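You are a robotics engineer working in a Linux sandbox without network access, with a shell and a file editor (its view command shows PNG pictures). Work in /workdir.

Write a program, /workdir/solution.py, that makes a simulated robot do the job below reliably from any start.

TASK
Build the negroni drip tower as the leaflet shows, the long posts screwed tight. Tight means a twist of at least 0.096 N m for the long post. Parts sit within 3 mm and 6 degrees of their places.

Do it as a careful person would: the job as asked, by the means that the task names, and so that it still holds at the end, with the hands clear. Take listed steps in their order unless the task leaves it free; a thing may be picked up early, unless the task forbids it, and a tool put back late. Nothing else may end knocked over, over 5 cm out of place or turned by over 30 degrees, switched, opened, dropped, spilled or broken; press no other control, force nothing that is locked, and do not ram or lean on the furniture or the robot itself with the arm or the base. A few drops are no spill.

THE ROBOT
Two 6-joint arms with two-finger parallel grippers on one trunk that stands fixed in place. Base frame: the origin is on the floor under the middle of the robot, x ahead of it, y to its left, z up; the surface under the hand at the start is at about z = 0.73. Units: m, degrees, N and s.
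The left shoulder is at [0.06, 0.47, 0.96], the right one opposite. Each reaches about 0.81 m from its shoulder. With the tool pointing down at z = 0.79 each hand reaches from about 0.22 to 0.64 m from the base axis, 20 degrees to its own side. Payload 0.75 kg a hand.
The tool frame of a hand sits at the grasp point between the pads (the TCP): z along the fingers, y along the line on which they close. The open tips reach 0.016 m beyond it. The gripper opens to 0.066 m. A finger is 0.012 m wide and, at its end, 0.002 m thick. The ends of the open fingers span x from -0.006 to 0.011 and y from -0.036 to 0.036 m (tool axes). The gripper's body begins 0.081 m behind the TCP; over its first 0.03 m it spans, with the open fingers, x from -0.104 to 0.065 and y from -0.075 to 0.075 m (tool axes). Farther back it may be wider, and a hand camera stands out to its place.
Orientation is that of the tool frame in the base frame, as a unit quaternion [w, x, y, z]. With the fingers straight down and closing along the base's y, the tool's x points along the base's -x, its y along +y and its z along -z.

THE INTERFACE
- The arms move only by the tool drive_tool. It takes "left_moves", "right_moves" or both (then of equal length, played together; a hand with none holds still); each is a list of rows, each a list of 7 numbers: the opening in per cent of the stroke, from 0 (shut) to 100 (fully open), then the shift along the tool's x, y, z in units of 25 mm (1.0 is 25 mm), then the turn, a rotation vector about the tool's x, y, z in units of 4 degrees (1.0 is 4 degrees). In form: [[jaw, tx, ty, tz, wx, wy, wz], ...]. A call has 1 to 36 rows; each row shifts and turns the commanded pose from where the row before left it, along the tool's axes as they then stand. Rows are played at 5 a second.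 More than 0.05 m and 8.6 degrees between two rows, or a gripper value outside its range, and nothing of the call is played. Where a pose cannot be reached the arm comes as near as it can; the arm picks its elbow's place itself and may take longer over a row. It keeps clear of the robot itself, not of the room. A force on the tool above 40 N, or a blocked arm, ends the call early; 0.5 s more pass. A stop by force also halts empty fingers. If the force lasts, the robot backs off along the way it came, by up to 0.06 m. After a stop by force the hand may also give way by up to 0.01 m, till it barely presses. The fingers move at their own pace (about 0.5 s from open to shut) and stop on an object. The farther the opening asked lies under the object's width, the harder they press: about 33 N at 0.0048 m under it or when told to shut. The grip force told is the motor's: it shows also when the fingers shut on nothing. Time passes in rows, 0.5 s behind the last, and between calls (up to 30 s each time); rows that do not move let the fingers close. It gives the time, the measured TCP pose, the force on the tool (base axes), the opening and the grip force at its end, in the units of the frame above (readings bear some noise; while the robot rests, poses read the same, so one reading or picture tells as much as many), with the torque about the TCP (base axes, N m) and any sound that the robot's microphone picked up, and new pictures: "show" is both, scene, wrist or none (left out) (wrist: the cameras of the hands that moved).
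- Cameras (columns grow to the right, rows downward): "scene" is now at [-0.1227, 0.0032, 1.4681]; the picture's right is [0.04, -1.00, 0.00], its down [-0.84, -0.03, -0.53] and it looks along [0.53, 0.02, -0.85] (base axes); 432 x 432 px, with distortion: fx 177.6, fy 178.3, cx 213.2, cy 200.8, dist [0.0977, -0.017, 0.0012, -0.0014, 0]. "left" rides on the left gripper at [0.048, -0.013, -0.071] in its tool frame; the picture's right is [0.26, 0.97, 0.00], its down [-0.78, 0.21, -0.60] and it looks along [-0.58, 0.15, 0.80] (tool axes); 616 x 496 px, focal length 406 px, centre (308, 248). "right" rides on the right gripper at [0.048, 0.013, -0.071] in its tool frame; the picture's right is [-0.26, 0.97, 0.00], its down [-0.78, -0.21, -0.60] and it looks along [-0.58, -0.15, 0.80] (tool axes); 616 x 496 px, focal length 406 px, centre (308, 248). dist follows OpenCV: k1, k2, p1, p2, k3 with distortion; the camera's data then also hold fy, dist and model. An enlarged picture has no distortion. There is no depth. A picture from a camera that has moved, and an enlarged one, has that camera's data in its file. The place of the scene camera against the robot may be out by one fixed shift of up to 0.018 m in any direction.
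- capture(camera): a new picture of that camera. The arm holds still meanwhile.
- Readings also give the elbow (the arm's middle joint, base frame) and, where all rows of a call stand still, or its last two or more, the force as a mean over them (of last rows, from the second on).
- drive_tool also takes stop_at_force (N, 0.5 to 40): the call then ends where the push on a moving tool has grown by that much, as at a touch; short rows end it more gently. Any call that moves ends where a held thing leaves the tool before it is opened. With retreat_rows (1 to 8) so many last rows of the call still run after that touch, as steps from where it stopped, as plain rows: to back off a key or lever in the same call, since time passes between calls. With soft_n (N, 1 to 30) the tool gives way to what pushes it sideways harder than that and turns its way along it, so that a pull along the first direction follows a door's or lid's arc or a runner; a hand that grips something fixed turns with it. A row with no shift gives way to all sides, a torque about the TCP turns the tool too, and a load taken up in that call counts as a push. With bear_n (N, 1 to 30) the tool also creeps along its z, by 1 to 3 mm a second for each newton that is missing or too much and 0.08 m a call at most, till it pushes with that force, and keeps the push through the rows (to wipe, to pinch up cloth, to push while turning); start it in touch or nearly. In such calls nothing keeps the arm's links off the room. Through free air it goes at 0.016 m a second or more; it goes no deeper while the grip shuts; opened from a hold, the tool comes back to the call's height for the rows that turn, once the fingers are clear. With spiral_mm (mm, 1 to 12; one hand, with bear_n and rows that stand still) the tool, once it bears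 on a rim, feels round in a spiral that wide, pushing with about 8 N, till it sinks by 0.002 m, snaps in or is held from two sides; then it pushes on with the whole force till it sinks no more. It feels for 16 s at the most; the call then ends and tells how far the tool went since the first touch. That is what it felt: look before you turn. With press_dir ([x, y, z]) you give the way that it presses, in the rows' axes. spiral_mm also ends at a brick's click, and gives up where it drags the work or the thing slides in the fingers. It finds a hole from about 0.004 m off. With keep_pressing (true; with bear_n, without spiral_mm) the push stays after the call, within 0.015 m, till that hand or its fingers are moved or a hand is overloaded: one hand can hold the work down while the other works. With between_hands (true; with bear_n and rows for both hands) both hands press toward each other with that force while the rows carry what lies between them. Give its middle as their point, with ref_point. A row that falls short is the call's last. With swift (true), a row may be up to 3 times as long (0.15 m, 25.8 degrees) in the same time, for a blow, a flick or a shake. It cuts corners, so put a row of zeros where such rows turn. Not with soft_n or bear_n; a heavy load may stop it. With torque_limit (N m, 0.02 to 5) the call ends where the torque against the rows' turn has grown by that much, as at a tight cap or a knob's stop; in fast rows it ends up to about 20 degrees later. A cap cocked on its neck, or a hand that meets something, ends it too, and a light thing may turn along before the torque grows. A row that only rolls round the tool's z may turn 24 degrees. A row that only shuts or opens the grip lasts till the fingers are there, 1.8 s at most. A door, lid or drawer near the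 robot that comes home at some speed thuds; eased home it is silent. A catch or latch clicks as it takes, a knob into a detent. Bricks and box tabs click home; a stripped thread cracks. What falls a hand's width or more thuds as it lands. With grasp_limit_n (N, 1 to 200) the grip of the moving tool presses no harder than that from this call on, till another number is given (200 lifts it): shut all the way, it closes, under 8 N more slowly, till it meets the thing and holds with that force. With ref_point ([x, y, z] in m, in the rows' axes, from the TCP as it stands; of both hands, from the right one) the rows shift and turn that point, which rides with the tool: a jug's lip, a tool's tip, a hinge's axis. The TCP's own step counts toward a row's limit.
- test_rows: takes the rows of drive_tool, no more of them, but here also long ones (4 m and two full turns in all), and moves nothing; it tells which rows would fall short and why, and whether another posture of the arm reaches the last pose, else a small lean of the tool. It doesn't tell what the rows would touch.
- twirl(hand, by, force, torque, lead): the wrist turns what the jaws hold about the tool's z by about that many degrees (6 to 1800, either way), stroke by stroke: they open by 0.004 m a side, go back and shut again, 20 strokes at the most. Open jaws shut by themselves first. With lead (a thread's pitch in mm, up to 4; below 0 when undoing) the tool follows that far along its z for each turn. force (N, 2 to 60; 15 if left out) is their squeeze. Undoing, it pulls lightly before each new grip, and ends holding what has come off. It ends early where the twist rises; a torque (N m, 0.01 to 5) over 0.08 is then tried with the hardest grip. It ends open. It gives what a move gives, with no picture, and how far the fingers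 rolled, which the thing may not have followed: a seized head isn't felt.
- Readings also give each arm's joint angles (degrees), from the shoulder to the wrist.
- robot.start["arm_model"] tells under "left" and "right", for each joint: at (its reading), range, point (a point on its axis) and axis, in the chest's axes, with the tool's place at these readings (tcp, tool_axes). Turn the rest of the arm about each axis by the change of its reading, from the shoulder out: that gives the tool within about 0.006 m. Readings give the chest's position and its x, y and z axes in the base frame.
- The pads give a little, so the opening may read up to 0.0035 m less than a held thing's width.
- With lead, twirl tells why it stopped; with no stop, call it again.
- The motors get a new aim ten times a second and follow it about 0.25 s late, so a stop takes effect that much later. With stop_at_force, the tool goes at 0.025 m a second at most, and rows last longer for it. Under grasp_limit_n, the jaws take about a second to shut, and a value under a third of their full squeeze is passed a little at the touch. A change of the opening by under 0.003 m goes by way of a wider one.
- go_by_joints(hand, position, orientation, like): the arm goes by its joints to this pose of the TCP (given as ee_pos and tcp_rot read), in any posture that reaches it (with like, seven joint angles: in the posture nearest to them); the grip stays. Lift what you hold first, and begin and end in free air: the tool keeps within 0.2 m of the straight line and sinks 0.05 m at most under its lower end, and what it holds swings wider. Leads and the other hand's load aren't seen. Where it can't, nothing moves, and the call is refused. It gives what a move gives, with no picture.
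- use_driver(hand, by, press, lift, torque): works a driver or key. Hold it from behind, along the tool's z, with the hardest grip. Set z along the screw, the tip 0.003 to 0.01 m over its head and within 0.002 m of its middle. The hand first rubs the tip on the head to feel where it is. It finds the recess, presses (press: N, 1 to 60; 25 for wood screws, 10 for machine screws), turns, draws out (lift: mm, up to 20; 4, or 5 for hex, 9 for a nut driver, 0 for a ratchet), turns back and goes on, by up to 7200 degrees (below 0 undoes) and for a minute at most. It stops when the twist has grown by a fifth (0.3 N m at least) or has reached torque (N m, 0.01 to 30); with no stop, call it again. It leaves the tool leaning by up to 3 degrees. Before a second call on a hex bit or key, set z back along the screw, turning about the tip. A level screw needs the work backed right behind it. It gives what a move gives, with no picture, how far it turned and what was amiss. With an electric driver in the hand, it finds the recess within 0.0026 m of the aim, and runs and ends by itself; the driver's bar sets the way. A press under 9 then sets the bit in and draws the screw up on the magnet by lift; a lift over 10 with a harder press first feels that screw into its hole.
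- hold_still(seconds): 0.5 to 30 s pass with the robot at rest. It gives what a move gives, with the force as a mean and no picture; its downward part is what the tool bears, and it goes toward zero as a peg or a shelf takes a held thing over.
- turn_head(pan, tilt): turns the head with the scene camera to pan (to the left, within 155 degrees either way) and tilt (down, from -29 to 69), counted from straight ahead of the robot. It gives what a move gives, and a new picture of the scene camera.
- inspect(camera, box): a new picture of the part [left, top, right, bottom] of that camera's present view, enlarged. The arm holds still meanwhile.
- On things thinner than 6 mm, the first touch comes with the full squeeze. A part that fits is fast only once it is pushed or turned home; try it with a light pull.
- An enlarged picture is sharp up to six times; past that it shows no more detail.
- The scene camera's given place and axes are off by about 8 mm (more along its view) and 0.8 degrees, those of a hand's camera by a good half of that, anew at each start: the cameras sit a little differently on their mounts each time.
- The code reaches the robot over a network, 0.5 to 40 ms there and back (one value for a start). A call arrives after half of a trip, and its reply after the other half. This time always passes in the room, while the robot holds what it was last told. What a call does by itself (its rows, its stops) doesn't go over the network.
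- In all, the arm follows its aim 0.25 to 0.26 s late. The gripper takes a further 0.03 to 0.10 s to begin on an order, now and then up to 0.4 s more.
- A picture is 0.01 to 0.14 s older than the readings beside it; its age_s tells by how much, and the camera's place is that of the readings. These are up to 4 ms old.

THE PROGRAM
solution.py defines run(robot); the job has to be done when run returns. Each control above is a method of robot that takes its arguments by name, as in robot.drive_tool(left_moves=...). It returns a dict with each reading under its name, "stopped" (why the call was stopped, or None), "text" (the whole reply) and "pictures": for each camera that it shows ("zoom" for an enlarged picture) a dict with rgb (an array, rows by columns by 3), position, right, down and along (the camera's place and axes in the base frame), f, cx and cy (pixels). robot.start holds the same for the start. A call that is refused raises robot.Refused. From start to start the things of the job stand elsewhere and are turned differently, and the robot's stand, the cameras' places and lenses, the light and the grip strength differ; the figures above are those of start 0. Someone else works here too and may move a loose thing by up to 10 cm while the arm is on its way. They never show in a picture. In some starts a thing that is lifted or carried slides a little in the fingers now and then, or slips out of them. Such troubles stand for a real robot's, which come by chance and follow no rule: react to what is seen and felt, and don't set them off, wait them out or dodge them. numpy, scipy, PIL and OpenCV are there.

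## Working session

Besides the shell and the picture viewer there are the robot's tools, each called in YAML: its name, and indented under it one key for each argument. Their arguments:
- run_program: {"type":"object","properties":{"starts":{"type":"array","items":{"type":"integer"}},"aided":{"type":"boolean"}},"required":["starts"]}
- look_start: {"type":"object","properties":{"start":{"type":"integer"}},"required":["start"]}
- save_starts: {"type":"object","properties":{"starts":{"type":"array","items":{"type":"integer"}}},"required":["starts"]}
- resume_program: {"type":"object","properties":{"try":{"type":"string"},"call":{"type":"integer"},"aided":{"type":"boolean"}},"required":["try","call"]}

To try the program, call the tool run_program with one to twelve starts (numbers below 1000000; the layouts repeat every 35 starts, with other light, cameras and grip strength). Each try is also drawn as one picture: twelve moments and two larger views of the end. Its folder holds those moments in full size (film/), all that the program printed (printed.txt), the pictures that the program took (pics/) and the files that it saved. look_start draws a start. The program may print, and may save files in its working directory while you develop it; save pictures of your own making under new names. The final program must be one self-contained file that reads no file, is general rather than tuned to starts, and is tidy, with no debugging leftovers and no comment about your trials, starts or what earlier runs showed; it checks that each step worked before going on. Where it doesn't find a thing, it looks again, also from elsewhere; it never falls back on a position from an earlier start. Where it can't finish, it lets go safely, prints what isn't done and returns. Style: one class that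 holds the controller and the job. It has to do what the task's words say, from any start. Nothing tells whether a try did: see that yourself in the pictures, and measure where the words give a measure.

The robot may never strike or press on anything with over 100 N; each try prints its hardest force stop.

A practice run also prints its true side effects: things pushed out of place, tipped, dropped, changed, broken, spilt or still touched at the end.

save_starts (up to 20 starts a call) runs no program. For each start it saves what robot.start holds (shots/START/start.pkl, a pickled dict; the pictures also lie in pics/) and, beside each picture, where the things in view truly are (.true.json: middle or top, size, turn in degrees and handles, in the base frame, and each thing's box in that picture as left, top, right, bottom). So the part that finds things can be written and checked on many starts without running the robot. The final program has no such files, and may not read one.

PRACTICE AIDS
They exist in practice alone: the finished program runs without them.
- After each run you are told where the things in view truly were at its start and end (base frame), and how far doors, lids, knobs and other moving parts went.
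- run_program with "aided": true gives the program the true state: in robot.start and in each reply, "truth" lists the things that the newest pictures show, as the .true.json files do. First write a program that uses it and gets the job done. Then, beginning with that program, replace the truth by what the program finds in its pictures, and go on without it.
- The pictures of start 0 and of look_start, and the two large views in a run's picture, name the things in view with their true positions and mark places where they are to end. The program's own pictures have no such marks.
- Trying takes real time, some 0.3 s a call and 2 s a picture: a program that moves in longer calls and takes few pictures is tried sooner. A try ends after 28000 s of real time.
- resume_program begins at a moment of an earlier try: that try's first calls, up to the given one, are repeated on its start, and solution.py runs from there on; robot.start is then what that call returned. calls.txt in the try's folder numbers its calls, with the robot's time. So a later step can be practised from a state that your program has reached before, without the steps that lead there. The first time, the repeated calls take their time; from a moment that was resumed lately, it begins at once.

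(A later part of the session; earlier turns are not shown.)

```bash
cd /workdir && cat src/c_motion.py src/d_hands.py
```

```text
    # ------------------------------------------------------------ moving the arms

    def joints_at(self, hand, tool):
        """The joint readings at which the tool truly has this pose."""
        arm = self.arms[hand]
        plain = inverse(self.stand_error(hand)) @ tool @ inverse(nudge(self.mean[arm.jitter]))
        return joints_for(hand, plain) - self.mean[arm.offsets]

    def lag(self, hand, q):
        arm = self.arms[hand]
        return (joint_lag(q) + arm.bias)[arm.way, range(6)]

    def lose_command(self, hand):
        """After the robot has moved a hand by itself, its command is only roughly known."""
        arm = self.arms[hand]
        arm.exact, arm.command = False, links(hand, arm.q - self.lag(hand, arm.q))[-1]

    def renew_command(self, hand):
        """Makes the command known exactly again, without much of a move."""
        arm = self.arms[hand]
        command = links(hand, arm.q - self.lag(hand, arm.q))[-1]
        self.take(self.robot.go_by_joints(
            hand=hand, position=list(command[:3, 3] / 1000), like=list(np.insert(arm.q / DEG, 2, 0)),
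            orientation=list(np.roll(Rotation.from_matrix(command[:3, :3]).as_quat(), 1))))
        arm.exact, arm.command = True, command

    def drive(self, hand, commands, **options):
        """Plays commanded poses as rows. Gives the hand camera's view where one was asked for."""
        arm, views = self.arms[hand], {}
        for first in range(0, len(commands), 36):
            rows = []
            for command in commands[first:first + 36]:
                step = inverse(arm.command) @ command
                rotation = Rotation.from_matrix(step[:3, :3]).as_rotvec()
                rows.append([100 * arm.jaw / OPEN, *step[:3, 3] / 25, *rotation / (4 * DEG)])
                arm.command = command
            reply = self.robot.drive_tool(**{hand + "_moves": np.array(rows).tolist()}, **options)
            views = self.take(reply)
            if reply["stopped"]:
                self.lose_command(hand)
                raise Failure(f"the {hand} arm was stopped: {reply['stopped']}")
        return views.get(hand)

    def follow(self, hand, path, free=True):
        """Takes the joints through these readings, one a row, leading each joint by its friction."""
        arm = self.arms[hand]
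        start, turned_at, commands = arm.q, arm.q.copy(), []
        for k, q in enumerate(path):
            ahead = path[min(k + 2, len(path) - 1)] - turned_at
            arm.way = np.where(np.abs(ahead) > 0.07 * DEG, ahead > 0, arm.way)
            turned_at = np.where(arm.way, np.maximum(turned_at, q), np.minimum(turned_at, q))
            command = links(hand, q - self.lag(hand, q))[-1]
            last = commands[-1] if commands else arm.command
            count = int(max(norm(command[:3, 3] - last[:3, 3]) / 48, norm(rotation_between(last, command)) / 0.145)) + 1
            commands += [between(last, command, (n + 1) / count) for n in range(count)]
        self.fade(arm.jitter, JITTER, np.exp(-norm(path[-1] - start) / 0.4))
        self.drive(hand, commands + commands[-1:])
        if free:
            error = arm.q - path[-1]
            sliding = (np.abs(arm.q - start) > 0.15 * DEG) | (error * (2 * arm.way - 1) > 0)
            arm.bias[arm.way, range(6)] += np.where(sliding, 0.6, 0.4) * np.clip(error, -0.6 * DEG, 0.6 * DEG)
            arm.bias = np.clip(arm.bias, -0.8 * DEG, 0.8 * DEG)

    def line(self, hand, start, end, pace):
        """Joint readings along a straight line between two true poses, a pace apart."""
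        count = int(max(norm(end[:3, 3] - start[:3, 3]) / pace, norm(rotation_between(start, end)) / (0.006 * pace))) + 1
        return [self.joints_at(hand, between(start, end, (k + 1) / count)) for k in range(count)]

    def slide(self, hand, tool, pace=10.0, free=True):
        """Moves the tool in a straight line to a true pose."""
        path = self.line(hand, self.where(hand), tool, pace)
        if min(joint_room(q) for q in path) < -7 * DEG:
            raise Failure(f"the {hand} arm cannot reach")
        self.follow(hand, path, free)

    def settle(self, hand, tool, point=(0, 0, 0), tolerance=0.6, tries=4):
        """Corrects the pose till a point that rides with the tool is in its place."""
        for _ in range(tries):
            now = self.where(hand)
            error = (apply(tool, point) - apply(now, point)) * (1, 1, 0.5)
            if norm(error) < tolerance and norm(rotation_between(now, tool)) < 0.8 * DEG:
                return
            self.follow(hand, [self.joints_at(hand, tool)])

    def set_jaw(self, hand, opening):
        arm = self.arms[hand]
        arm.jaw = min(opening, OPEN)
        self.drive(hand, [arm.command] * 3)

    def hand_view(self, hand):
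        return self.drive(hand, [self.arms[hand].command], show="wrist")

    # ------------------------------------------------------------ keeping clear

    def surroundings(self, hand, but=(), parked=False):
        """Point clouds of all that this arm could hit."""
        clouds = [cloud(apply(self.where(name), self.things[name].shape.points)) for name in self.known(but)
                  if self.things[name].parent != hand]
        clouds += [cloud(stroke((PLATE_FRONT, y, PLATE_TOP), (PLATE_FRONT, y + 200, PLATE_TOP), 6)[0])
                   for y in range(-600, 600, 200)]
        for body, frame in self.bodies(OTHER[hand], PARKED if parked else None):
            corners, parts = apply(frame, body.points), np.linspace(0, 1, 9)[:, None]
            clouds.append(cloud(np.vstack([a + parts * (b - a) for a, b in itertools.combinations(corners, 2)])))
        return surround(clouds)

    def gaps(self, hand, q, jaw, around, load=(), ease=3.0):
        """Distances from the arm's bodies and its load to the table and to things near. Fingers may come closer."""
        bodies = self.bodies(hand, q, jaw)
        bodies += [(body, bodies[2][1] @ frame) for body, frame in load]
        result = []
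        for k, (body, frame) in enumerate(bodies):
            x, _, z = apply(frame, body.points).T
            over_table = np.minimum(z - TABLE, np.maximum(z - PLATE_TOP, x - PLATE_FRONT)).min()
            result += [gap + ease * (k < 2) for gap in (over_table, *body_gaps(body, frame, around))]
        return np.array(result)

    def grasp_of(self, name):
        """The pose of a held thing in its hand."""
        thing = self.things[name]
        return thing.frame @ nudge(self.mean[thing.index])

    def load(self, hand):
        """The body that a hand holds, if any, with its pose in the hand."""
        name = self.arms[hand].held
        return [(self.things[name].shape.body, self.grasp_of(name))] if name else []

    def route(self, hand, goal, margin):
        """Joint readings to pass through, on straight joint moves, to get to the goal clear of everything."""
        arm, around, load = self.arms[hand], self.surroundings(hand), self.load(hand)
        jaw = arm.gap if arm.held else max(arm.gap, arm.jaw)
        ends = [(links(hand, q)[-1][:3, 3], self.gaps(hand, q, jaw, around, load).min()) for q in (arm.q, goal)]

        def clear(a, b):
            count = int(np.abs(b - a) @ LEVERS / 14) + 1
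            for k in self.random.permutation(count):
                q = a + (b - a) * (k + 1) / count
                position = links(hand, q)[-1][:3, 3]
                needed = min(margin, *(gap - 1.5 + 0.25 * max(norm(position - end) - 30, 0) for end, gap in ends))
                if position[0] < 130 or self.gaps(hand, q, jaw, around, load).min() < needed:
                    return False
            return True

        def shortened(path):
            far = next(k for k in range(len(path) - 1, 0, -1) if k == 1 or clear(path[0], path[k]))
            return [path[far]] + (shortened(path[far:]) if far < len(path) - 1 else [])

        def ways_out(q):
            tool, paths = self.locate_tool(hand, q)[0], [[q]]
            for frame in (shift(z=35) @ tool, shift(z=90) @ tool, tool @ shift(z=-BACK)):
                via = self.joints_at(hand, frame)
                paths += [[q, via]] * bool(joint_room(via) > 0 and np.abs(via - q).max() < 1 and clear(q, via))
            for path, height in itertools.product(paths[:], np.array([7, 15, 26]) * DEG):
                via = np.clip(path[-1] + height * np.array([0, -1.3, 0.6, 0, 0.5, 0]), JOINT_LOW, JOINT_HIGH)
                paths += [path + [via]] * clear(path[-1], via)
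            return paths

        if clear(arm.q, goal):
            return [goal]
        trees = ways_out(arm.q), ways_out(goal)
        pairs = [(np.abs(np.diff(first + last[::-1], axis=0)).sum(0) @ LEVERS, first, last)
                 for first, last in itertools.product(*trees)]
        for _, first, last in sorted(pairs, key=lambda pair: pair[0]):
            if clear(first[-1], last[-1]):
                return shortened(first + last[::-1])
        for attempt in range(900):
            own, other = trees[attempt % 2], trees[1 - attempt % 2]
            branch = own[self.random.integers(len(own))]
            step = self.random.normal((0, -10, 8, 0, 2, 0), (12, 10, 14, 8, 10, 15)) * DEG
            via = branch[-1] + self.random.uniform(0.2, 1.2) * (step + self.random.uniform(0, 0.4) * (other[0][0] - branch[-1]))
            via = np.clip(via, JOINT_LOW, JOINT_HIGH)
            if clear(branch[-1], via):
                own.append(branch + [via])
                nearest = min(other, key=lambda path: np.abs(path[-1] - via) @ LEVERS)
                if clear(via, nearest[-1]):
                    path = own[-1] + nearest[::-1]
                    return shortened(path[::-1] if attempt % 2 else path)
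        raise Failure(f"no free way for the {hand} arm")

    def travel(self, hand, goal, margin=22.0):
        """Moves the arm through free air to these joint readings."""
        arm, path = self.arms[hand], []
        if not arm.exact:
            self.renew_command(hand)
        start = arm.q
        for via in self.route(hand, goal, margin):
            count = int(max(np.abs(via - start) @ LEVERS / 38, np.abs(via - start).max() / (5.5 * DEG))) + 2
            parts = np.linspace(0, 1, count + 1)[1:]
            path += [start + (via - start) * (part - np.sin(2 * np.pi * part) / 18) for part in parts] + [via]
            start = via
        self.follow(hand, path)

    def park(self, hand):
        if np.abs(self.arms[hand].q - PARKED).max() > 4 * DEG:
            self.travel(hand, PARKED)

    # ------------------------------------------------------------ planning grasps

    def grasps(self, name, start, width, lowest, top):
        """Yields a cost, a key shared by grasps that differ only by a turn about the thing's axis, and a tool pose.

        A thing that is far from both arms gets a finer choice, and under a lying one the fingertips stay off the table.
        """
        thing, lying = self.things[name], tilt_of(start) > 15 * DEG
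        far = min(from_shoulder(hand, start[:3, 3])[0] for hand in SIDE) > 670
        if thing.shape.round:
            turns = np.arange(0, 360, 7.5 if far else 15) * DEG + lying * np.arctan2(start[2, 1], start[2, 0])
            keys = [(tilt, 0, 0, 0) for tilt in (0, 10, 20, 30, 40, 50, 60, 75, 90, 105, 120)]
            bands = (99, 12, 8.5) if far else (12,)
            keys += [(tilt, 0, max(top - lowest - band, 0), 0) for band in bands
                     for tilt in (range(28, 66, 3) if far else (35, 45, 55)) if band == 99 or top - lowest > band + 1]
        else:
            turns = (0, np.pi)
            variants = [(0, 0, 0), (-22, 0, 0), (22, 0, 0), (0, 5, 0), (0, 3, -5), (0, 3, 5), (0, 3, -10), (0, 3, 10)]
            keys = [(tilt, *variant) for tilt in (0, 10, 20, 30, 40) for variant in variants]
        keys = sorted({(way * tilt, *variant) for tilt, *variant in keys for way in (-1, 1)})
        for key in keys:
            tilt, along, higher, lean = key
            cos, corner = max(np.cos(tilt * DEG), 0), 5 * abs(np.sin(tilt * DEG))
            floor = lowest + higher
            depth = np.clip((top - 2 - floor - corner) / max(cos, 0.6), 4, 12 if cos > 0.5 else 7)
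            if lying:
                depth = min(depth, max(4.0, (width / 2 - 3 - 5.5 * cos) / max(corner / 5, 0.1)))
            height = min(floor + depth * cos + corner, top - 1) if cos > 0.4 else (floor + top) / 2
            pad = shift(0 if thing.kind == "long post" else -PAD_X, 0, depth - PAD_TIP)
            cost = (tilt / 28) ** 2 + (tilt > 0) + abs(along) / 12 + min(higher, 5) + abs(lean) / 2
            for angle in turns:
                knob_hidden = 1 + np.cos(angle) + 6 * np.sin(angle) ** 4 if name == "valve" else 0
                yield (cost + knob_hidden, key, turn(2, angle) @ shift(along, 0, height) @ turn(1, np.pi + tilt * DEG)
                       @ turn(0, lean * DEG) @ pad)

    def strain(self, hand, tool, rise):
        """How awkward it is to work at this tool pose, lift from it and draw back; with the joint readings."""
        readings = []
        for frame in (tool, shift(z=rise) @ tool, tool @ shift(z=-BACK)):
            readings.append(self.joints_at(hand, frame))
            if joint_room(readings[-1]) < -2 * DEG or np.abs(readings[-1] - readings[0]).max() > 50 * DEG:
                return np.inf, None
        q = readings[0] / DEG
        tight = max(0, 22 - min(joint_room(reading) for reading in readings) / DEG)
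        return (tight / 11) ** 2 + (max(0, 60 - q[2]) / 20) ** 2 + (q[3] / 50) ** 2 + (q[5] / 130) ** 2, readings

    def crowding(self, hand, readings, jaw, around):
        gaps = [self.gaps(hand, q, jaw, around) for q in readings]
        if min(gap.min() for gap in gaps) < 4:
            return np.inf
        return sum((np.maximum(16 - gap, 0) ** 2 / 70 + np.maximum(7 - gap, 0) ** 2 / 2).sum() for gap in gaps)

    def plan_place(self, hand, width, grasp, goal, around):
        """The cost of the easiest of a goal's poses for a thing held so, and that pose."""
        options = [(*self.strain(hand, frame @ grasp, goal.depth + HOVER), frame) for frame in goal.frames]
        best = np.inf, None
        for cost, readings, frame in sorted(options, key=lambda option: option[0]):
            if cost >= best[0]:
                break
            cost += self.crowding(hand, readings, opening_for(width), around)
            if cost < best[0]:
                best = cost, frame
        return best

    def plan_move(self, name, start, goal):
        """The best hand and grasp to take a thing from a pose to a goal; None where there is none."""
        form = self.things[name].shape
        own = surround([cloud(form.points)])
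        options, best, placings = [], None, {}
        for grip in form.grips:
            for hand, (cost, key, grasp) in itertools.product(SIDE, self.grasps(name, start, *grip)):
                tool = start @ grasp
                if abs(tool[2, 1]) < 0.35 and tool[2, 2] < -0.2:
                    strain, readings = self.strain(hand, tool, LIFT)
                    options.append((cost + strain + 10 * abs(tool[2, 1]), hand, grip[0], key, grasp, readings))
        around = {hand: self.surroundings(hand, but=[name], parked=True) for hand in SIDE}
        for cost, hand, width, key, grasp, readings in sorted(options, key=lambda option: option[0]):
            if cost >= (best.cost if best else np.inf):
                break
            if (hand, width, key) not in placings or len(goal.frames) <= 2:
                free = min(body_gaps(body, grasp, own)[0] for body in HAND) >= 4
                placings[hand, width, key] = self.plan_place(hand, width, grasp, goal, around[hand])[0] if free else np.inf
            cost += placings[hand, width, key]
            if cost < (best.cost if best else np.inf):
                cost += self.crowding(hand, readings, opening_for(width), around[hand])
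                if cost < (best.cost if best else np.inf):
                    best = Record(cost=cost, hand=hand, grasp=grasp, width=width)
        return best

    # ------------------------------------------------------------ looking

    def study(self, view, names):
        """Fits these things to a view, and then the others that it shows. Gives the support of all."""
        support = self.observe(view, names)
        return self.observe(view, self.known(but=names)) | support

    def refit(self, view, names, loosen, good, gain):
        """Fits things as they were and, unless that fit is good, again with their pose loosened.

        Keeps the second fit only where it is better by the gain. Gives the support, and whether they have moved.
        """
        def mean_of(support):
            return np.mean([value for value in support.values() if value is not None] or [good])

        before, steady = self.saved(), self.observe(view, names)
        if mean_of(steady) >= good:
            return steady, False
        after = self.saved()
        self.restore(before)
        loosen()
        moved = self.observe(view, names)
        if any(moved.values()) and mean_of(moved) > max(mean_of(steady) + gain, 0.42):
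            return moved, True
        self.restore(after)
        return steady, False

    def check_grip(self, view, name):
        """Fits a held thing. Gives whether it has slid in the fingers."""
        def loosen():
            self.put(name, self.grasp_of(name), SLID, self.things[name].parent, pivot=(PAD_X, 0, 8))

        return self.refit(view, [name], loosen, good=0.93, gain=0.07)[1]

    def tower(self):
        return [name for name, thing in self.things.items() if "base" in (name, thing.parent)]

    def check_tower(self, view):
        """Fits the tower, which may have crept a little or been pushed. Gives the support of its parts."""
        self.doubt("base", CREPT)
        support = self.refit(view, self.tower(), lambda: self.doubt("base", PUSHED), good=0.7, gain=0.12)[0]
        if max((value for value in support.values() if value is not None), default=1.0) < 0.35:
            self.miss("base")
        return support

    def viewpoints(self, hand, point, distances, count):
        """Yields joint readings at which the hand's camera looks at a point, with the camera's place."""
        bearing = from_shoulder(hand, point)[1]
        for sideways, outward, roll in self.random.normal((0, -10, 0), (22, 25, 75), (count, 3)) * DEG:
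            aim = turn(2, bearing) @ turn(0, sideways) @ turn(1, np.pi - outward) @ turn(2, roll) @ CAMERA_ON_HAND[hand]
            camera = pose(aim[:3, :3], point) @ turn(0, 9 * DEG) @ shift(z=-self.random.uniform(*distances)) @ turn(0, -9 * DEG)
            q = self.joints_at(hand, camera @ inverse(CAMERA_ON_HAND[hand]))
            if joint_room(q) > 4 * DEG and abs(q[3]) < 70 * DEG and unit(camera[:3, 3] - point)[2] > 0.45:
                yield q, camera[:3, 3]

    def visit(self, options, margin):
        """Goes to the best free one of the options (merit, hand, joint readings) and gives the view from there."""
        around = {hand: self.surroundings(hand, parked=True) for hand in SIDE}
        for _, hand, q in sorted(options, key=lambda option: -option[0]):
            if self.gaps(hand, q, OPEN, around[hand]).min() > margin + 10 and links(hand, q)[-1][0, 3] > 170:
                self.park(OTHER[hand])
                self.arms[hand].jaw = OPEN
                self.travel(hand, q, margin)
                return self.hand_view(hand)
        raise Failure("there is no free place to look from")

    def look_at(self, points, merit, name=None, distances=(185, 240)):
        """A close view of some points of a thing. The merit rates the direction from them to the camera."""
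        centre = points.mean(0)
        options = [(merit(unit(eye - centre)) - np.abs(q - self.arms[hand].q).max() / 15, hand, q, eye)
                   for hand in SIDE for q, eye in self.viewpoints(hand, centre, distances, 900)]
        options = sorted(options, key=lambda option: -option[0])[:150]
        view = self.visit([(rating - 2 * self.screened(eye, points, name)[1].mean(), hand, q)
                           for rating, hand, q, eye in options], 28)
        self.observe(view, self.boards(), least=0.6)
        return view

    def boards(self):
        return [name for name in self.known(but=["leaflet"]) if not self.things[name].shape.round]

    def calibrate(self, hand):
        """Looks at the boards from the places that tell most about the errors of the arm and its camera."""
        for _ in range(7):
            options = []
            for name in set(self.boards()) - {"shelf rest"}:
                frame, change = self.locate(name)
                centre = frame @ shift(z=self.things[name].shape.height)
                for q, _ in self.viewpoints(hand, centre[:3, 3], (200, 340), 300 if name == "base" else 120):
                    rows = adjoint(inverse(centre)) @ (change - self.locate_camera(hand, q)[1])
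                    rows /= np.array([0.4 * DEG] * 3 + [0.7] * 3)[:, None]
                    gain = np.linalg.slogdet(np.eye(6) + rows @ self.covariance @ rows.T)[1]
                    options.append((gain - np.abs(q - self.arms[hand].q).max() / 3 + (name == "base"), hand, q))
            self.study(self.visit(options, 55), self.boards())

    # ------------------------------------------------------------ picking and placing

    def look_before(self, hand, name):
        """Makes sure, from close by, that a thing is still there."""
        self.doubt(name, [0, 0, 0 if self.things[name].shape.round else 0.5 * DEG, 1.5, 1.5, 0])
        support = self.study(self.hand_view(hand), [name])[name]
        if support is not None and support < 0.42:
            self.miss(name)

    def pick(self, name, plan):
        """Looks at a thing from close by, grips it and lifts it."""
        hand, grasp, arm = plan.hand, plan.grasp, self.arms[plan.hand]
        self.park(OTHER[hand])
        arm.width, arm.jaw = plan.width, opening_for(plan.width)
        self.travel(hand, self.joints_at(hand, self.where(name) @ grasp @ shift(z=-BACK)))
        self.look_before(hand, name)
        tool = self.where(name) @ grasp
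        self.slide(hand, tool @ shift(z=-0.6 * BACK))
        self.slide(hand, tool, pace=8)
        self.settle(hand, tool, tolerance=0.9, tries=3)
        self.grip(name, hand)
        self.slide(hand, shift(z=LIFT) @ self.where(hand), pace=7, free=False)

    def grip(self, name, hand):
        """Shuts the fingers on a thing, which they centre and more or less square between them."""
        arm, thing = self.arms[hand], self.things[name]
        self.set_jaw(hand, 0)
        if not -5 < arm.gap - arm.width < 2.5:
            self.set_jaw(hand, opening_for(arm.width))
            self.miss(name)
        frame, across = inverse(self.where(hand)) @ self.where(name), np.array([0.0, 1.0, 0.0])
        pad = apply(inverse(frame), (PAD_X, 0, 8))
        touch = pad * ((0, 0, 1) if thing.shape.round else (1, 0, 1))
        side = unit(frame[1, :3] * (1, 1, 0)) if thing.shape.round else across * np.sign(frame[1, 1])
        squaring = np.cross(frame[:3, :3] @ side, across)
        squared = nudge([*squaring, 0, 0, 0]) @ frame
        squared[:3, 3] += apply(frame, touch) * (1, 0, 1) - apply(squared, touch)
        thing.hints = [self.where(name)]
        self.put(name, squared, np.add(IN_HAND, [*0.6 * np.abs(squaring), 0, 0, 0]), hand, pivot=(PAD_X, 0, 8))
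        if name == "valve":
            spin = thing.index[2]
            self.covariance[spin, spin] += (4 * DEG) ** 2
        arm.held = name

    def release(self, hand, parent, frame):
        """Opens the fingers and draws the hand back. The thing is taken to rest in its parent at this pose."""
        arm, name = self.arms[hand], self.arms[hand].held
        self.put(name, frame, [0.4 * DEG, 0.4 * DEG, 0, 0.6, 0.6, 0.4], parent)
        arm.held = None
        self.set_jaw(hand, opening_for(arm.width))
        self.slide(hand, self.where(hand) @ shift(z=-BACK), pace=8, free=False)

    def tool_for(self, name, frame):
        """The tool pose that brings a held thing to this pose."""
        return frame @ inverse(self.grasp_of(name))

    def hover(self, name, goal):
        """Carries a held thing to just above its goal. Gives the pose it is to get, within the goal's parent."""
        hand = self.things[name].parent
        self.check_grip(self.hand_view(hand), name)
        frame = self.plan_place(hand, self.arms[hand].width, inverse(self.grasp_of(name)), goal, self.surroundings(hand))[1]
        if frame is None:
            raise Failure(f"the {name} cannot be set down as it is held")
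        seat = inverse(self.where(goal.parent)) @ frame
        self.things[name].hints.append(frame)
        self.travel(hand, self.joints_at(hand, shift(z=goal.depth + HOVER) @ self.tool_for(name, frame)))
        return seat

    def lower(self, name, goal, seat, aside, swing):
        """Lines a held thing up over its seat by sight and lets it down. Gives how much too high it stays.

        While it enters, it is swung to and fro about its axis, so that it slides down the chamfers.
        """
        hand = self.things[name].parent

        def tool(height, angle=0.0):
            return self.tool_for(name, shift(*aside, height) @ self.where(goal.parent) @ seat @ turn(2, angle))

        for height in (13, 7) if goal.parent else (13,):
            view = self.hand_view(hand)
            slid = self.check_grip(view, name)
            if goal.parent:
                self.check_tower(view)
            if slid:
                self.slide(hand, tool(goal.depth + 18), pace=5)
            self.slide(hand, tool(goal.depth + height), pace=5)
        for height in (5, 4, 3.5, 3) if goal.parent else ():
            if height < 5 and norm(self.offset(name, goal, seat)[:2] - aside) < 0.6:
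                break
            self.follow(hand, [self.joints_at(hand, tool(goal.depth + height))])
        height = self.offset(name, goal, seat)[2]
        for _ in range(5):
            entering = height > goal.depth - 5 and goal.parent
            end = max(goal.depth - 7, -3) if entering else -3
            rows = 16 if entering and swing else int((height - end) / 3) + 1
            path = [tool(height + (end - height) * k / rows, bool(entering) * swing * np.sin(k * np.pi / 4))
                    for k in range(1, rows + 1)]
            self.follow(hand, [self.joints_at(hand, frame) for frame in path], free=False)
            self.check_grip(self.hand_view(hand), name)
            last, (*aside, height) = height, self.offset(name, goal, seat)
            if height < 1.8 or height > last - 1 or not goal.parent:
                break
        return height

    def offset(self, name, goal, seat):
        return (self.where(name) - self.where(goal.parent) @ seat)[:3, 3]
```

```bash
cd /workdir && sed -n 345,434p src/a_geometry.py && sed -n 1,180p src/b_sight.py
```

```text
def leanings(profile):
    """The tilts at which a turned thing can lie: those of the long edges of its section's hull."""
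    section = np.vstack([profile, profile * (-1, 1)])
    corners = section[ConvexHull(section).vertices]
    edges = np.roll(corners, -1, axis=0) - corners
    return sorted(np.arctan2(dz, dr) for dr, dz in edges if dz >= 0 and np.hypot(dr, dz) > 12 and (dz > 0 or dr < 0))


def resting(form, tilt, yaw):
    """The pose of a thing that rests on the plane z = 0 with its middle over the origin."""
    frame = turn(2, yaw) @ turn(1, -tilt)
    return shift(*-apply(frame, form.centre)[:2], -apply(frame, form.points)[:, 2].min()) @ frame


# Ranges of brightness and of the two colour differences, counted from those of the table.
MATERIALS = {
    "table": [((-1.2, -0.14, -0.14), (0.5, 0.12, 0.12))],
    "paper": [((0.05, 0.2, -0.1), (1.2, 0.45, 0.14))],
    "china": [((0.35, 0.2, -0.12), (1.5, 0.42, 0.12))],
    "steel": [((-0.25, 0.3, -0.05), (0.55, 0.5, 0.18)), ((-0.35, 0.92, 0.55), (0.4, 1.5, 1.2))],
    "pale wood": [((-0.05, 0.55, 0.38), (0.7, 0.76, 0.7))],
    "dark wood": [((-1.3, 0.68, 0.25), (-0.08, 1.02, 0.7))],
    "brass": [((-1.3, 0.2, 0.65), (0.2, 0.75, 1.7)), ((-1.6, 0.75, 1.0), (0.0, 1.4, 1.9))],
    "copper": [((-1.8, 0.9, 0.55), (-0.3, 2.4, 1.2))],
}

SPAN = 66.0
SHAPES = {
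    "base": shape("dark wood", board(200, 120, 26, [(-SPAN, 4.2, 0.6), (0, 28, 0.5), (SPAN, 4.2, 0.6)])),
    "dark shelf": shape("dark wood", board(168, 54, 10, [(-SPAN, 5.5, 0.7), (0, 18, 0.7), (SPAN, 5.5, 0.7)]),
                        grips=[(54, -3, 10)]),
    "pale shelf": shape("pale wood", board(168, 54, 10, [(-SPAN, 5.5, 0.7), (0, 7, 0.7), (SPAN, 5.5, 0.7)]),
                        grips=[(54, -3, 10)]),
    "long post": shape("dark wood", turned(
        [(0, 0), (4, 0), (4, 12), (10.3, 12), (10.3, 124), (5, 124), (5, 147.5), (3, 150), (0, 150)],
        [(10.3, 12), (10.3, 124), (3, 150)]), grips=[(20.6, 88, 124)]),
    "short post": shape("dark wood", turned(
        [(0, 16), (5, 16), (5, 0), (10.3, 0), (10.3, 76), (5, 76), (5, 95.5), (3, 98), (0, 98)],
        [(10.3, 0), (10.3, 17), (10.3, 76), (3, 98)]), grips=[(20.6, 24, 60)]),
    "finial": shape("brass", turned(
        [(0, 13), (5, 13), (5, 0), (9, 0), (9, 19.5), (6.7, 24), (3, 26), (0, 26)], [(9, 0)]), grips=[(18, 4, 19.5)]),
    "funnel": shape("copper", turned(
        [(0, 0), (8, 0), (8, 16), (15.5, 16), (15.5, 31.5), (15, 32), (12.5, 32), (12.5, 20), (5, 18), (5, 5), (0, 5)],
        [(15.5, 31.5), (12.5, 32), (5, 18)]), grips=[(31, 18, 31.5)]),
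    "basket": shape("steel", turned(
        [(0, 0), (20, 0), (20, 27), (23.7, 27), (23.7, 36.5), (23.2, 37), (17.5, 37), (16, 35.5), (16, 28), (0, 28)],
        [(23.7, 36.5), (17.5, 37)]), grips=[(47.4, 29.5, 36.5)]),
    "spreader": shape("china", turned(
        [(0, 0), (15.5, 0), (15.5, 6), (23.5, 6), (23.5, 14), (22.5, 15), (0, 15)], [(23.5, 14)]), grips=[(47, 8, 14)]),
    "valve": shape("brass", turned(
        [(0, 0), (6.5, 0), (6.5, 20), (14.7, 20), (14.7, 42.3), (14, 43), (12.5, 43), (10.5, 41), (10.5, 30), (0, 30)],
        [(14.7, 42.3), (10.5, 41)]), turned(
        [(0, 0), (2, 0), (2, 7), (4.3, 7), (4.3, 10.3), (0, 10.3)], [(4.3, 10.3)],
        frame=shift(14.5, 0, 24) @ turn(1, np.pi / 2)), grips=[(29.4, 30, 42)]),
    "lid": shape("dark wood", turned(
        [(0, 0), (23.5, 0), (23.5, 6), (27.7, 6), (27.7, 11), (26.7, 12), (7, 12), (7, 24.5), (5.5, 26), (0, 26)],
        [(27.7, 11), (7, 12), (7, 24.5)]), grips=[(14, 14.5, 24.5)]),
    "flask": shape("glass", turned(
        [(0, 0), (27, 0), (27, 40), (24, 48), (12, 56), (12, 66), (9, 66), (0, 60)], [(12, 66), (9.5, 66)],
        [(27.2, 17.6), (27.2, 27.6), (27.2, 37.6)], [(10.5, 66, True)], [(27, 0), (27, 40), (24, 48)]),
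        grips=[(54, 16, 40), (24, 57, 66)]),
    "chamber": shape("glass", turned(
        [(0, 0), (17.5, 0), (17.5, 21), (24, 21), (24, 57), (21, 57), (21, 22), (0, 22)], [(24, 57), (21, 57)],
        [(24.2, 34.5), (24.2, 46.5)], [(22.5, 57, True), (23.5, 23, False), (17, 23, True)]), grips=[(48, 33, 57)]),
    "reservoir": shape("glass", turned(
        [(0, 0), (10, 0), (10, 13), (27, 24), (27, 61), (24, 61), (24, 25), (0, 15)], [(27, 61), (24, 61)],
        [(27.2, 34.5), (27.2, 43.5), (27.2, 52.5)], [(25.5, 61, True), (26.5, 25, False)]), grips=[(54, 34, 61)]),
    "rack": shape("pale wood", board(230, 60, 22)),
    "long block": shape("pale wood", board(240, 70, 28, [(-85, 8.5, 0), (-10, 18, 0), (75, 10.5, 0)])),
    "small block": shape("pale wood", board(60, 60, 28, [(0, 8, 0)])),
    "shelf rest": shape("pale wood", *(board(14, 168, 14, frame=shift(x)) for x in (-40, 40)), board(66, 14, 8)),
    "leaflet": shape("paper", board(424, 304, 4, frame=turn(0, 60 * DEG) @ shift(y=152))),
}

# The leaflet's steps: each part with its seat on the base (x, z), and how deep it goes in.
SEATS = {"long post 1": (-SPAN, 20, 6), "long post 2": (SPAN, 20, 6), "flask": (0, 20, 6), "funnel": (0, 70, 16),
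         "dark shelf": (0, 138, 26), "chamber": (0, 127, 21), "basket": (0, 157, 27), "spreader": (0, 188, 6),
         "short post 1": (-SPAN, 148, 16), "short post 2": (SPAN, 148, 16), "pale shelf": (0, 224, 22),
         "finial 1": (-SPAN, 234, 12), "finial 2": (SPAN, 234, 12), "valve": (0, 215, 19), "reservoir": (0, 244, 13),
         "lid": (0, 297.5, 7)}
SCREWED_HOME, RAIL, RECESS = 14.0, 14.0, 20.0
STROKE, TIGHT = 300 * DEG, 0.14
AWKWARD, MOST_TROUBLES = 15.0, 14
SHELVES = ("dark shelf", "pale shelf")
RACKED = {"long post 1": (-90, 10), "long post 2": (-30, 10), "short post 1": (30, 22), "short post 2": (90, 22)}
SHAPES["full rack"] = shape("pale wood", *SHAPES["rack"].pieces, *(
    Record(**vars(SHAPES[name[:-2]].pieces[0]) | {"frame": shift(x, 0, z)}) for name, (x, z) in RACKED.items()))
FIXTURES = ("leaflet", "rack", "shelf rest", "long block", "small block")
TIPPY, ON_VALVE = ("reservoir", "valve", "funnel"), ("reservoir", "lid")


# ---------------------------------------------------------------- pictures

def project(view, camera, points):
    local = (points - camera[:3, 3]) @ camera[:3, :3]
    return local[..., :2] / np.maximum(local[..., 2:], 1.0) * view.f + view.centre


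def colours(rgb):
    """Logarithmic brightness, two colour differences and the blue channel, lightly smoothed."""
    log = cv2.GaussianBlur(np.log(rgb.astype(np.float32) + 12), (0, 0), 0.8)
    red, green, blue = cv2.split(log)
    return cv2.merge([(red + green + blue) / 3, 1.8 * (red - green), 1.2 * ((red + green) / 2 - blue), blue])


def sample(image, pixels, mode=cv2.INTER_LINEAR):
    pixels = pixels.astype(np.float32)
    return cv2.remap(image, pixels[..., 0], pixels[..., 1], mode, borderMode=cv2.BORDER_REPLICATE)


def edge_maps(image, scale, looks):
    """For each look and each of eight directions, how clearly such an edge or line crosses each pixel."""
    dx, dy = (cv2.Sobel(image[..., :3], cv2.CV_32F, *order, scale=0.25) for order in ((1, 0), (0, 1)))
    xx, xy, yy = (dx * dx).sum(2), (dx * dy).sum(2), (dy * dy).sum(2)
    blue, reach = cv2.GaussianBlur(image[..., 3], (0, 0), 0.5), LINE_WIDTH * scale / 2 + 1.6
    maps = []
    for look in range(looks):
        planes = []
        for angle in np.arange(8) * np.pi / 8:
            cos, sin = np.cos(angle), np.sin(angle)
            if look == EDGE:
                planes.append(np.sqrt(np.maximum(xx * cos * cos + 2 * xy * cos * sin + yy * sin * sin, 0)))
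            else:
                line = blue if look == BRIGHT_LINE else -blue
                sides = [cv2.warpAffine(line, np.float32([[1, 0, way * cos], [0, 1, way * sin]]), line.shape[::-1],
                                        borderMode=cv2.BORDER_REPLICATE) for way in (-reach, reach)]
                planes.append(line - np.maximum(*sides))
        maps += [np.maximum(planes[k] - 0.7 * np.maximum(planes[k - 4], 0), 0) for k in range(8)]
    return [(m * m / (m * m + 0.07 ** 2)).astype(np.float32) for m in maps]


def spread(maps, radius):
    """The maps widened by a radius in pixels, less their local mean so that clutter does not score."""
    result = []
    for plane in maps:
        if radius >= 2:
            plane = cv2.dilate(cv2.blur(plane, (2, 2)), np.ones((int(radius) + 1,) * 2, np.uint8))
        size = int(6 * radius + 7) | 1
        result.append(cv2.GaussianBlur(plane, (0, 0), 0.6 * radius) - 0.8 * cv2.blur(plane, (size, size)))
    return np.array(result)


def map_index(normals, looks):
    return np.round(np.arctan2(normals[:, 1], normals[:, 0]) / (np.pi / 8)).astype(int) % 8 + 8 * looks


def find_edges(image, pixels, normals, looks, scale, window):
    """For each outline point: the offset along its normal of the likeliest edge, and that edge's strength."""
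    flank = int(round(LINE_WIDTH * min(scale, CLOSE_UP) + 3.2))
    offsets = np.arange(-2 * window - flank, 2 * window + flank + 1) / 2
    along = normals[:, ::-1] * (1, -1)
    line = pixels[:, None] + offsets[:, None] * normals[:, None]
    profile = sum(sample(image, line + way * along[:, None]) for way in (-1.4, 0, 1.4)) / 3
    slope = norm(profile[:, flank + 2:2 - flank, :3] - profile[:, flank - 2:-2 - flank, :3])
    blue = cv2.GaussianBlur(profile[..., 3], (7, 1), 1.0) * np.where(looks == DARK_LINE, -1, 1)[:, None]
    ridge = blue[:, flank:-flank] - np.maximum(blue[:, :-2 * flank], blue[:, 2 * flank:])
    noise = np.percentile(slope, 25, axis=1, keepdims=True)
    strength = np.where(looks[:, None] == EDGE, slope, ridge) - np.minimum(noise, 1.5 * np.median(noise)) + 0.012
    offsets = offsets[flank:-flank]
    peaks = (strength[:, 1:-1] >= strength[:, :-2]) & (strength[:, 1:-1] >= strength[:, 2:])
    merit = peaks * np.minimum(strength[:, 1:-1], 0.25) * np.exp(-(offsets[1:-1] / window) ** 2)
    row, best = np.arange(len(pixels)), merit.argmax(1) + 1
    before, top, after = (strength[row, best + k] for k in (-1, 0, 1))
    fine = np.clip(0.5 * (before - after) / np.minimum(before - 2 * top + after, -1e-6), -1, 1)
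    return offsets[best] + fine / 2, top * peaks[row, best - 1]


def behind(body, eye, points, margin):
    """Whether the sight lines from the eye to the points (in the body's frame) pass through the convex body."""
    start = body.planes[:, :3] @ eye + body.planes[:, 3] - margin
    rate = (points - eye) @ body.planes[:, :3].T
    crossing = -start / np.where(np.abs(rate) < 1e-9, 1e-9, rate)
    enter = np.where(rate < 0, crossing, 0).max(1)
    leave = np.where(rate >= 0, crossing, 1).min(1)
    return enter < leave


def material_maps(image):
    """For each material, how well each pixel's colour suits it."""
    pixels = image[::4, ::4, :3].reshape(-1, 3)
    pixels = pixels[pixels[:, 0] > np.percentile(pixels[:, 0], 90) - 1.0]
    greenest = np.median(pixels[pixels[:, 1] <= np.percentile(pixels[:, 1], 15)], axis=0)
    colour = image[..., :3] - np.median(pixels[norm((pixels - greenest)[:, 1:]) < 0.12], axis=0)
    maps = {name: np.max([np.clip(1 - np.maximum(np.float32(low) - colour, colour - np.float32(high)).max(2) / 0.08, 0, 1)
                          for low, high in ranges], axis=0) for name, ranges in MATERIALS.items()}
    blue = image[..., 3]
    lines = blue - cv2.morphologyEx(blue, cv2.MORPH_OPEN, np.ones((5, 5), np.uint8))
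    colourless = (colour[..., 1] < 0.55) & (colour[..., 2] < 0.35)
    maps["glass"] = cv2.dilate(np.clip(lines / 0.05 - 1, 0, 1) * colourless, np.ones((5, 5), np.uint8))
    return maps


class Failure(Exception):
    """A step could not be done."""


class TowerBuilder:
    """Holds the estimate of the world, the arm controller and the job."""

    def __init__(self, robot):
        self.robot = robot
        self.random = np.random.default_rng(0)
        self.mean, self.covariance = np.zeros(0), np.zeros((0, 0))
        self.things, self.arms = {}, {}
        self.scene = Record(mount=self.new_state([1.0 * DEG] * 3 + [11.0] * 3), given=np.eye(4))
        for hand in SIDE:
            self.arms[hand] = Record(
                offsets=self.new_state(np.array([1.2, 0.5, 0.4, 3.8, 2.0, 3.0]) * DEG),
                stand=self.new_state([0.4 * DEG, 0.4 * DEG, 0, 4.0, 4.0, 2.5]),
                mount=self.new_state([0.35 * DEG] * 3 + [3.5, 3.5, 6.0]), jitter=self.new_state(JITTER),
                exact=False, held=None, width=0.0, jaw=OPEN, bias=np.zeros((2, 6)), way=np.zeros(6, int))
        for name in ("base", *FIXTURES, *SEATS):
            kind = "full rack" if name == "rack" else name.rstrip(" 12")
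            self.things[name] = Record(kind=kind, shape=SHAPES[kind], index=self.new_state(np.zeros(6)),
                                       frame=np.eye(4), parent=None, lost=True, hints=[], tight=False, reseated=0)
        self.table_rays = self.site = self.label_side = None
        self.calibrated = False
        self.take(robot.start)
        for arm in self.arms.values():
            arm.command = arm.read

    # ------------------------------------------------------------ the estimate

    def new_state(self, deviations):
        """Adds unknowns to the filter and gives their indices."""
        index = np.arange(len(self.mean), len(self.mean) + len(deviations))
        self.mean = np.pad(self.mean, (0, len(index)))
        self.covariance = np.pad(self.covariance, (0, len(index)))
        self.forget(index, deviations)
        return index

    def forget(self, index, deviations):
        self.mean[index] = self.covariance[index, :] = self.covariance[:, index] = 0
        self.covariance[index, index] = np.square(deviations)

    def fade(self, index, deviations, kept):
        """Keeps only a part of what is known of these unknowns."""
        self.mean[index] *= kept
        self.covariance[index, :] *= kept
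        self.covariance[:, index] *= kept
        self.covariance[index, index] += (1 - kept ** 2) * np.square(deviations)

    def put(self, name, frame, deviations, parent=None, pivot=None):
        """Starts a thing afresh at a pose within its parent: the world (None), a hand or another thing.

        The deviations are turns about the pivot and shifts, both in the parent's axes.
        """
        thing = self.things[name]
        thing.frame, thing.parent, thing.lost = frame, parent, False
        self.forget(thing.index, np.zeros(6))
        self.doubt(name, deviations, pivot)

    def doubt(self, name, deviations, pivot=None):
        """Adds to the uncertainty of a thing's pose."""
        thing = self.things[name]
        pivot = apply(thing.frame, thing.shape.centre) if pivot is None else pivot
        ways = adjoint(inverse(thing.frame) @ shift(*pivot)) * deviations
        self.covariance[np.ix_(thing.index, thing.index)] += ways @ ways.T

    def saved(self):
        return self.mean.copy(), self.covariance.copy(), {name: copy(thing) for name, thing in self.things.items()}

    def restore(self, state):
        self.mean, self.covariance = state[0].copy(), state[1].copy()
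        for name, thing in state[2].items():
            vars(self.things[name]).update(vars(thing))

    def locate(self, name):
        """The true pose of a hand's tool or of a thing, and how it twists with the unknowns."""
```

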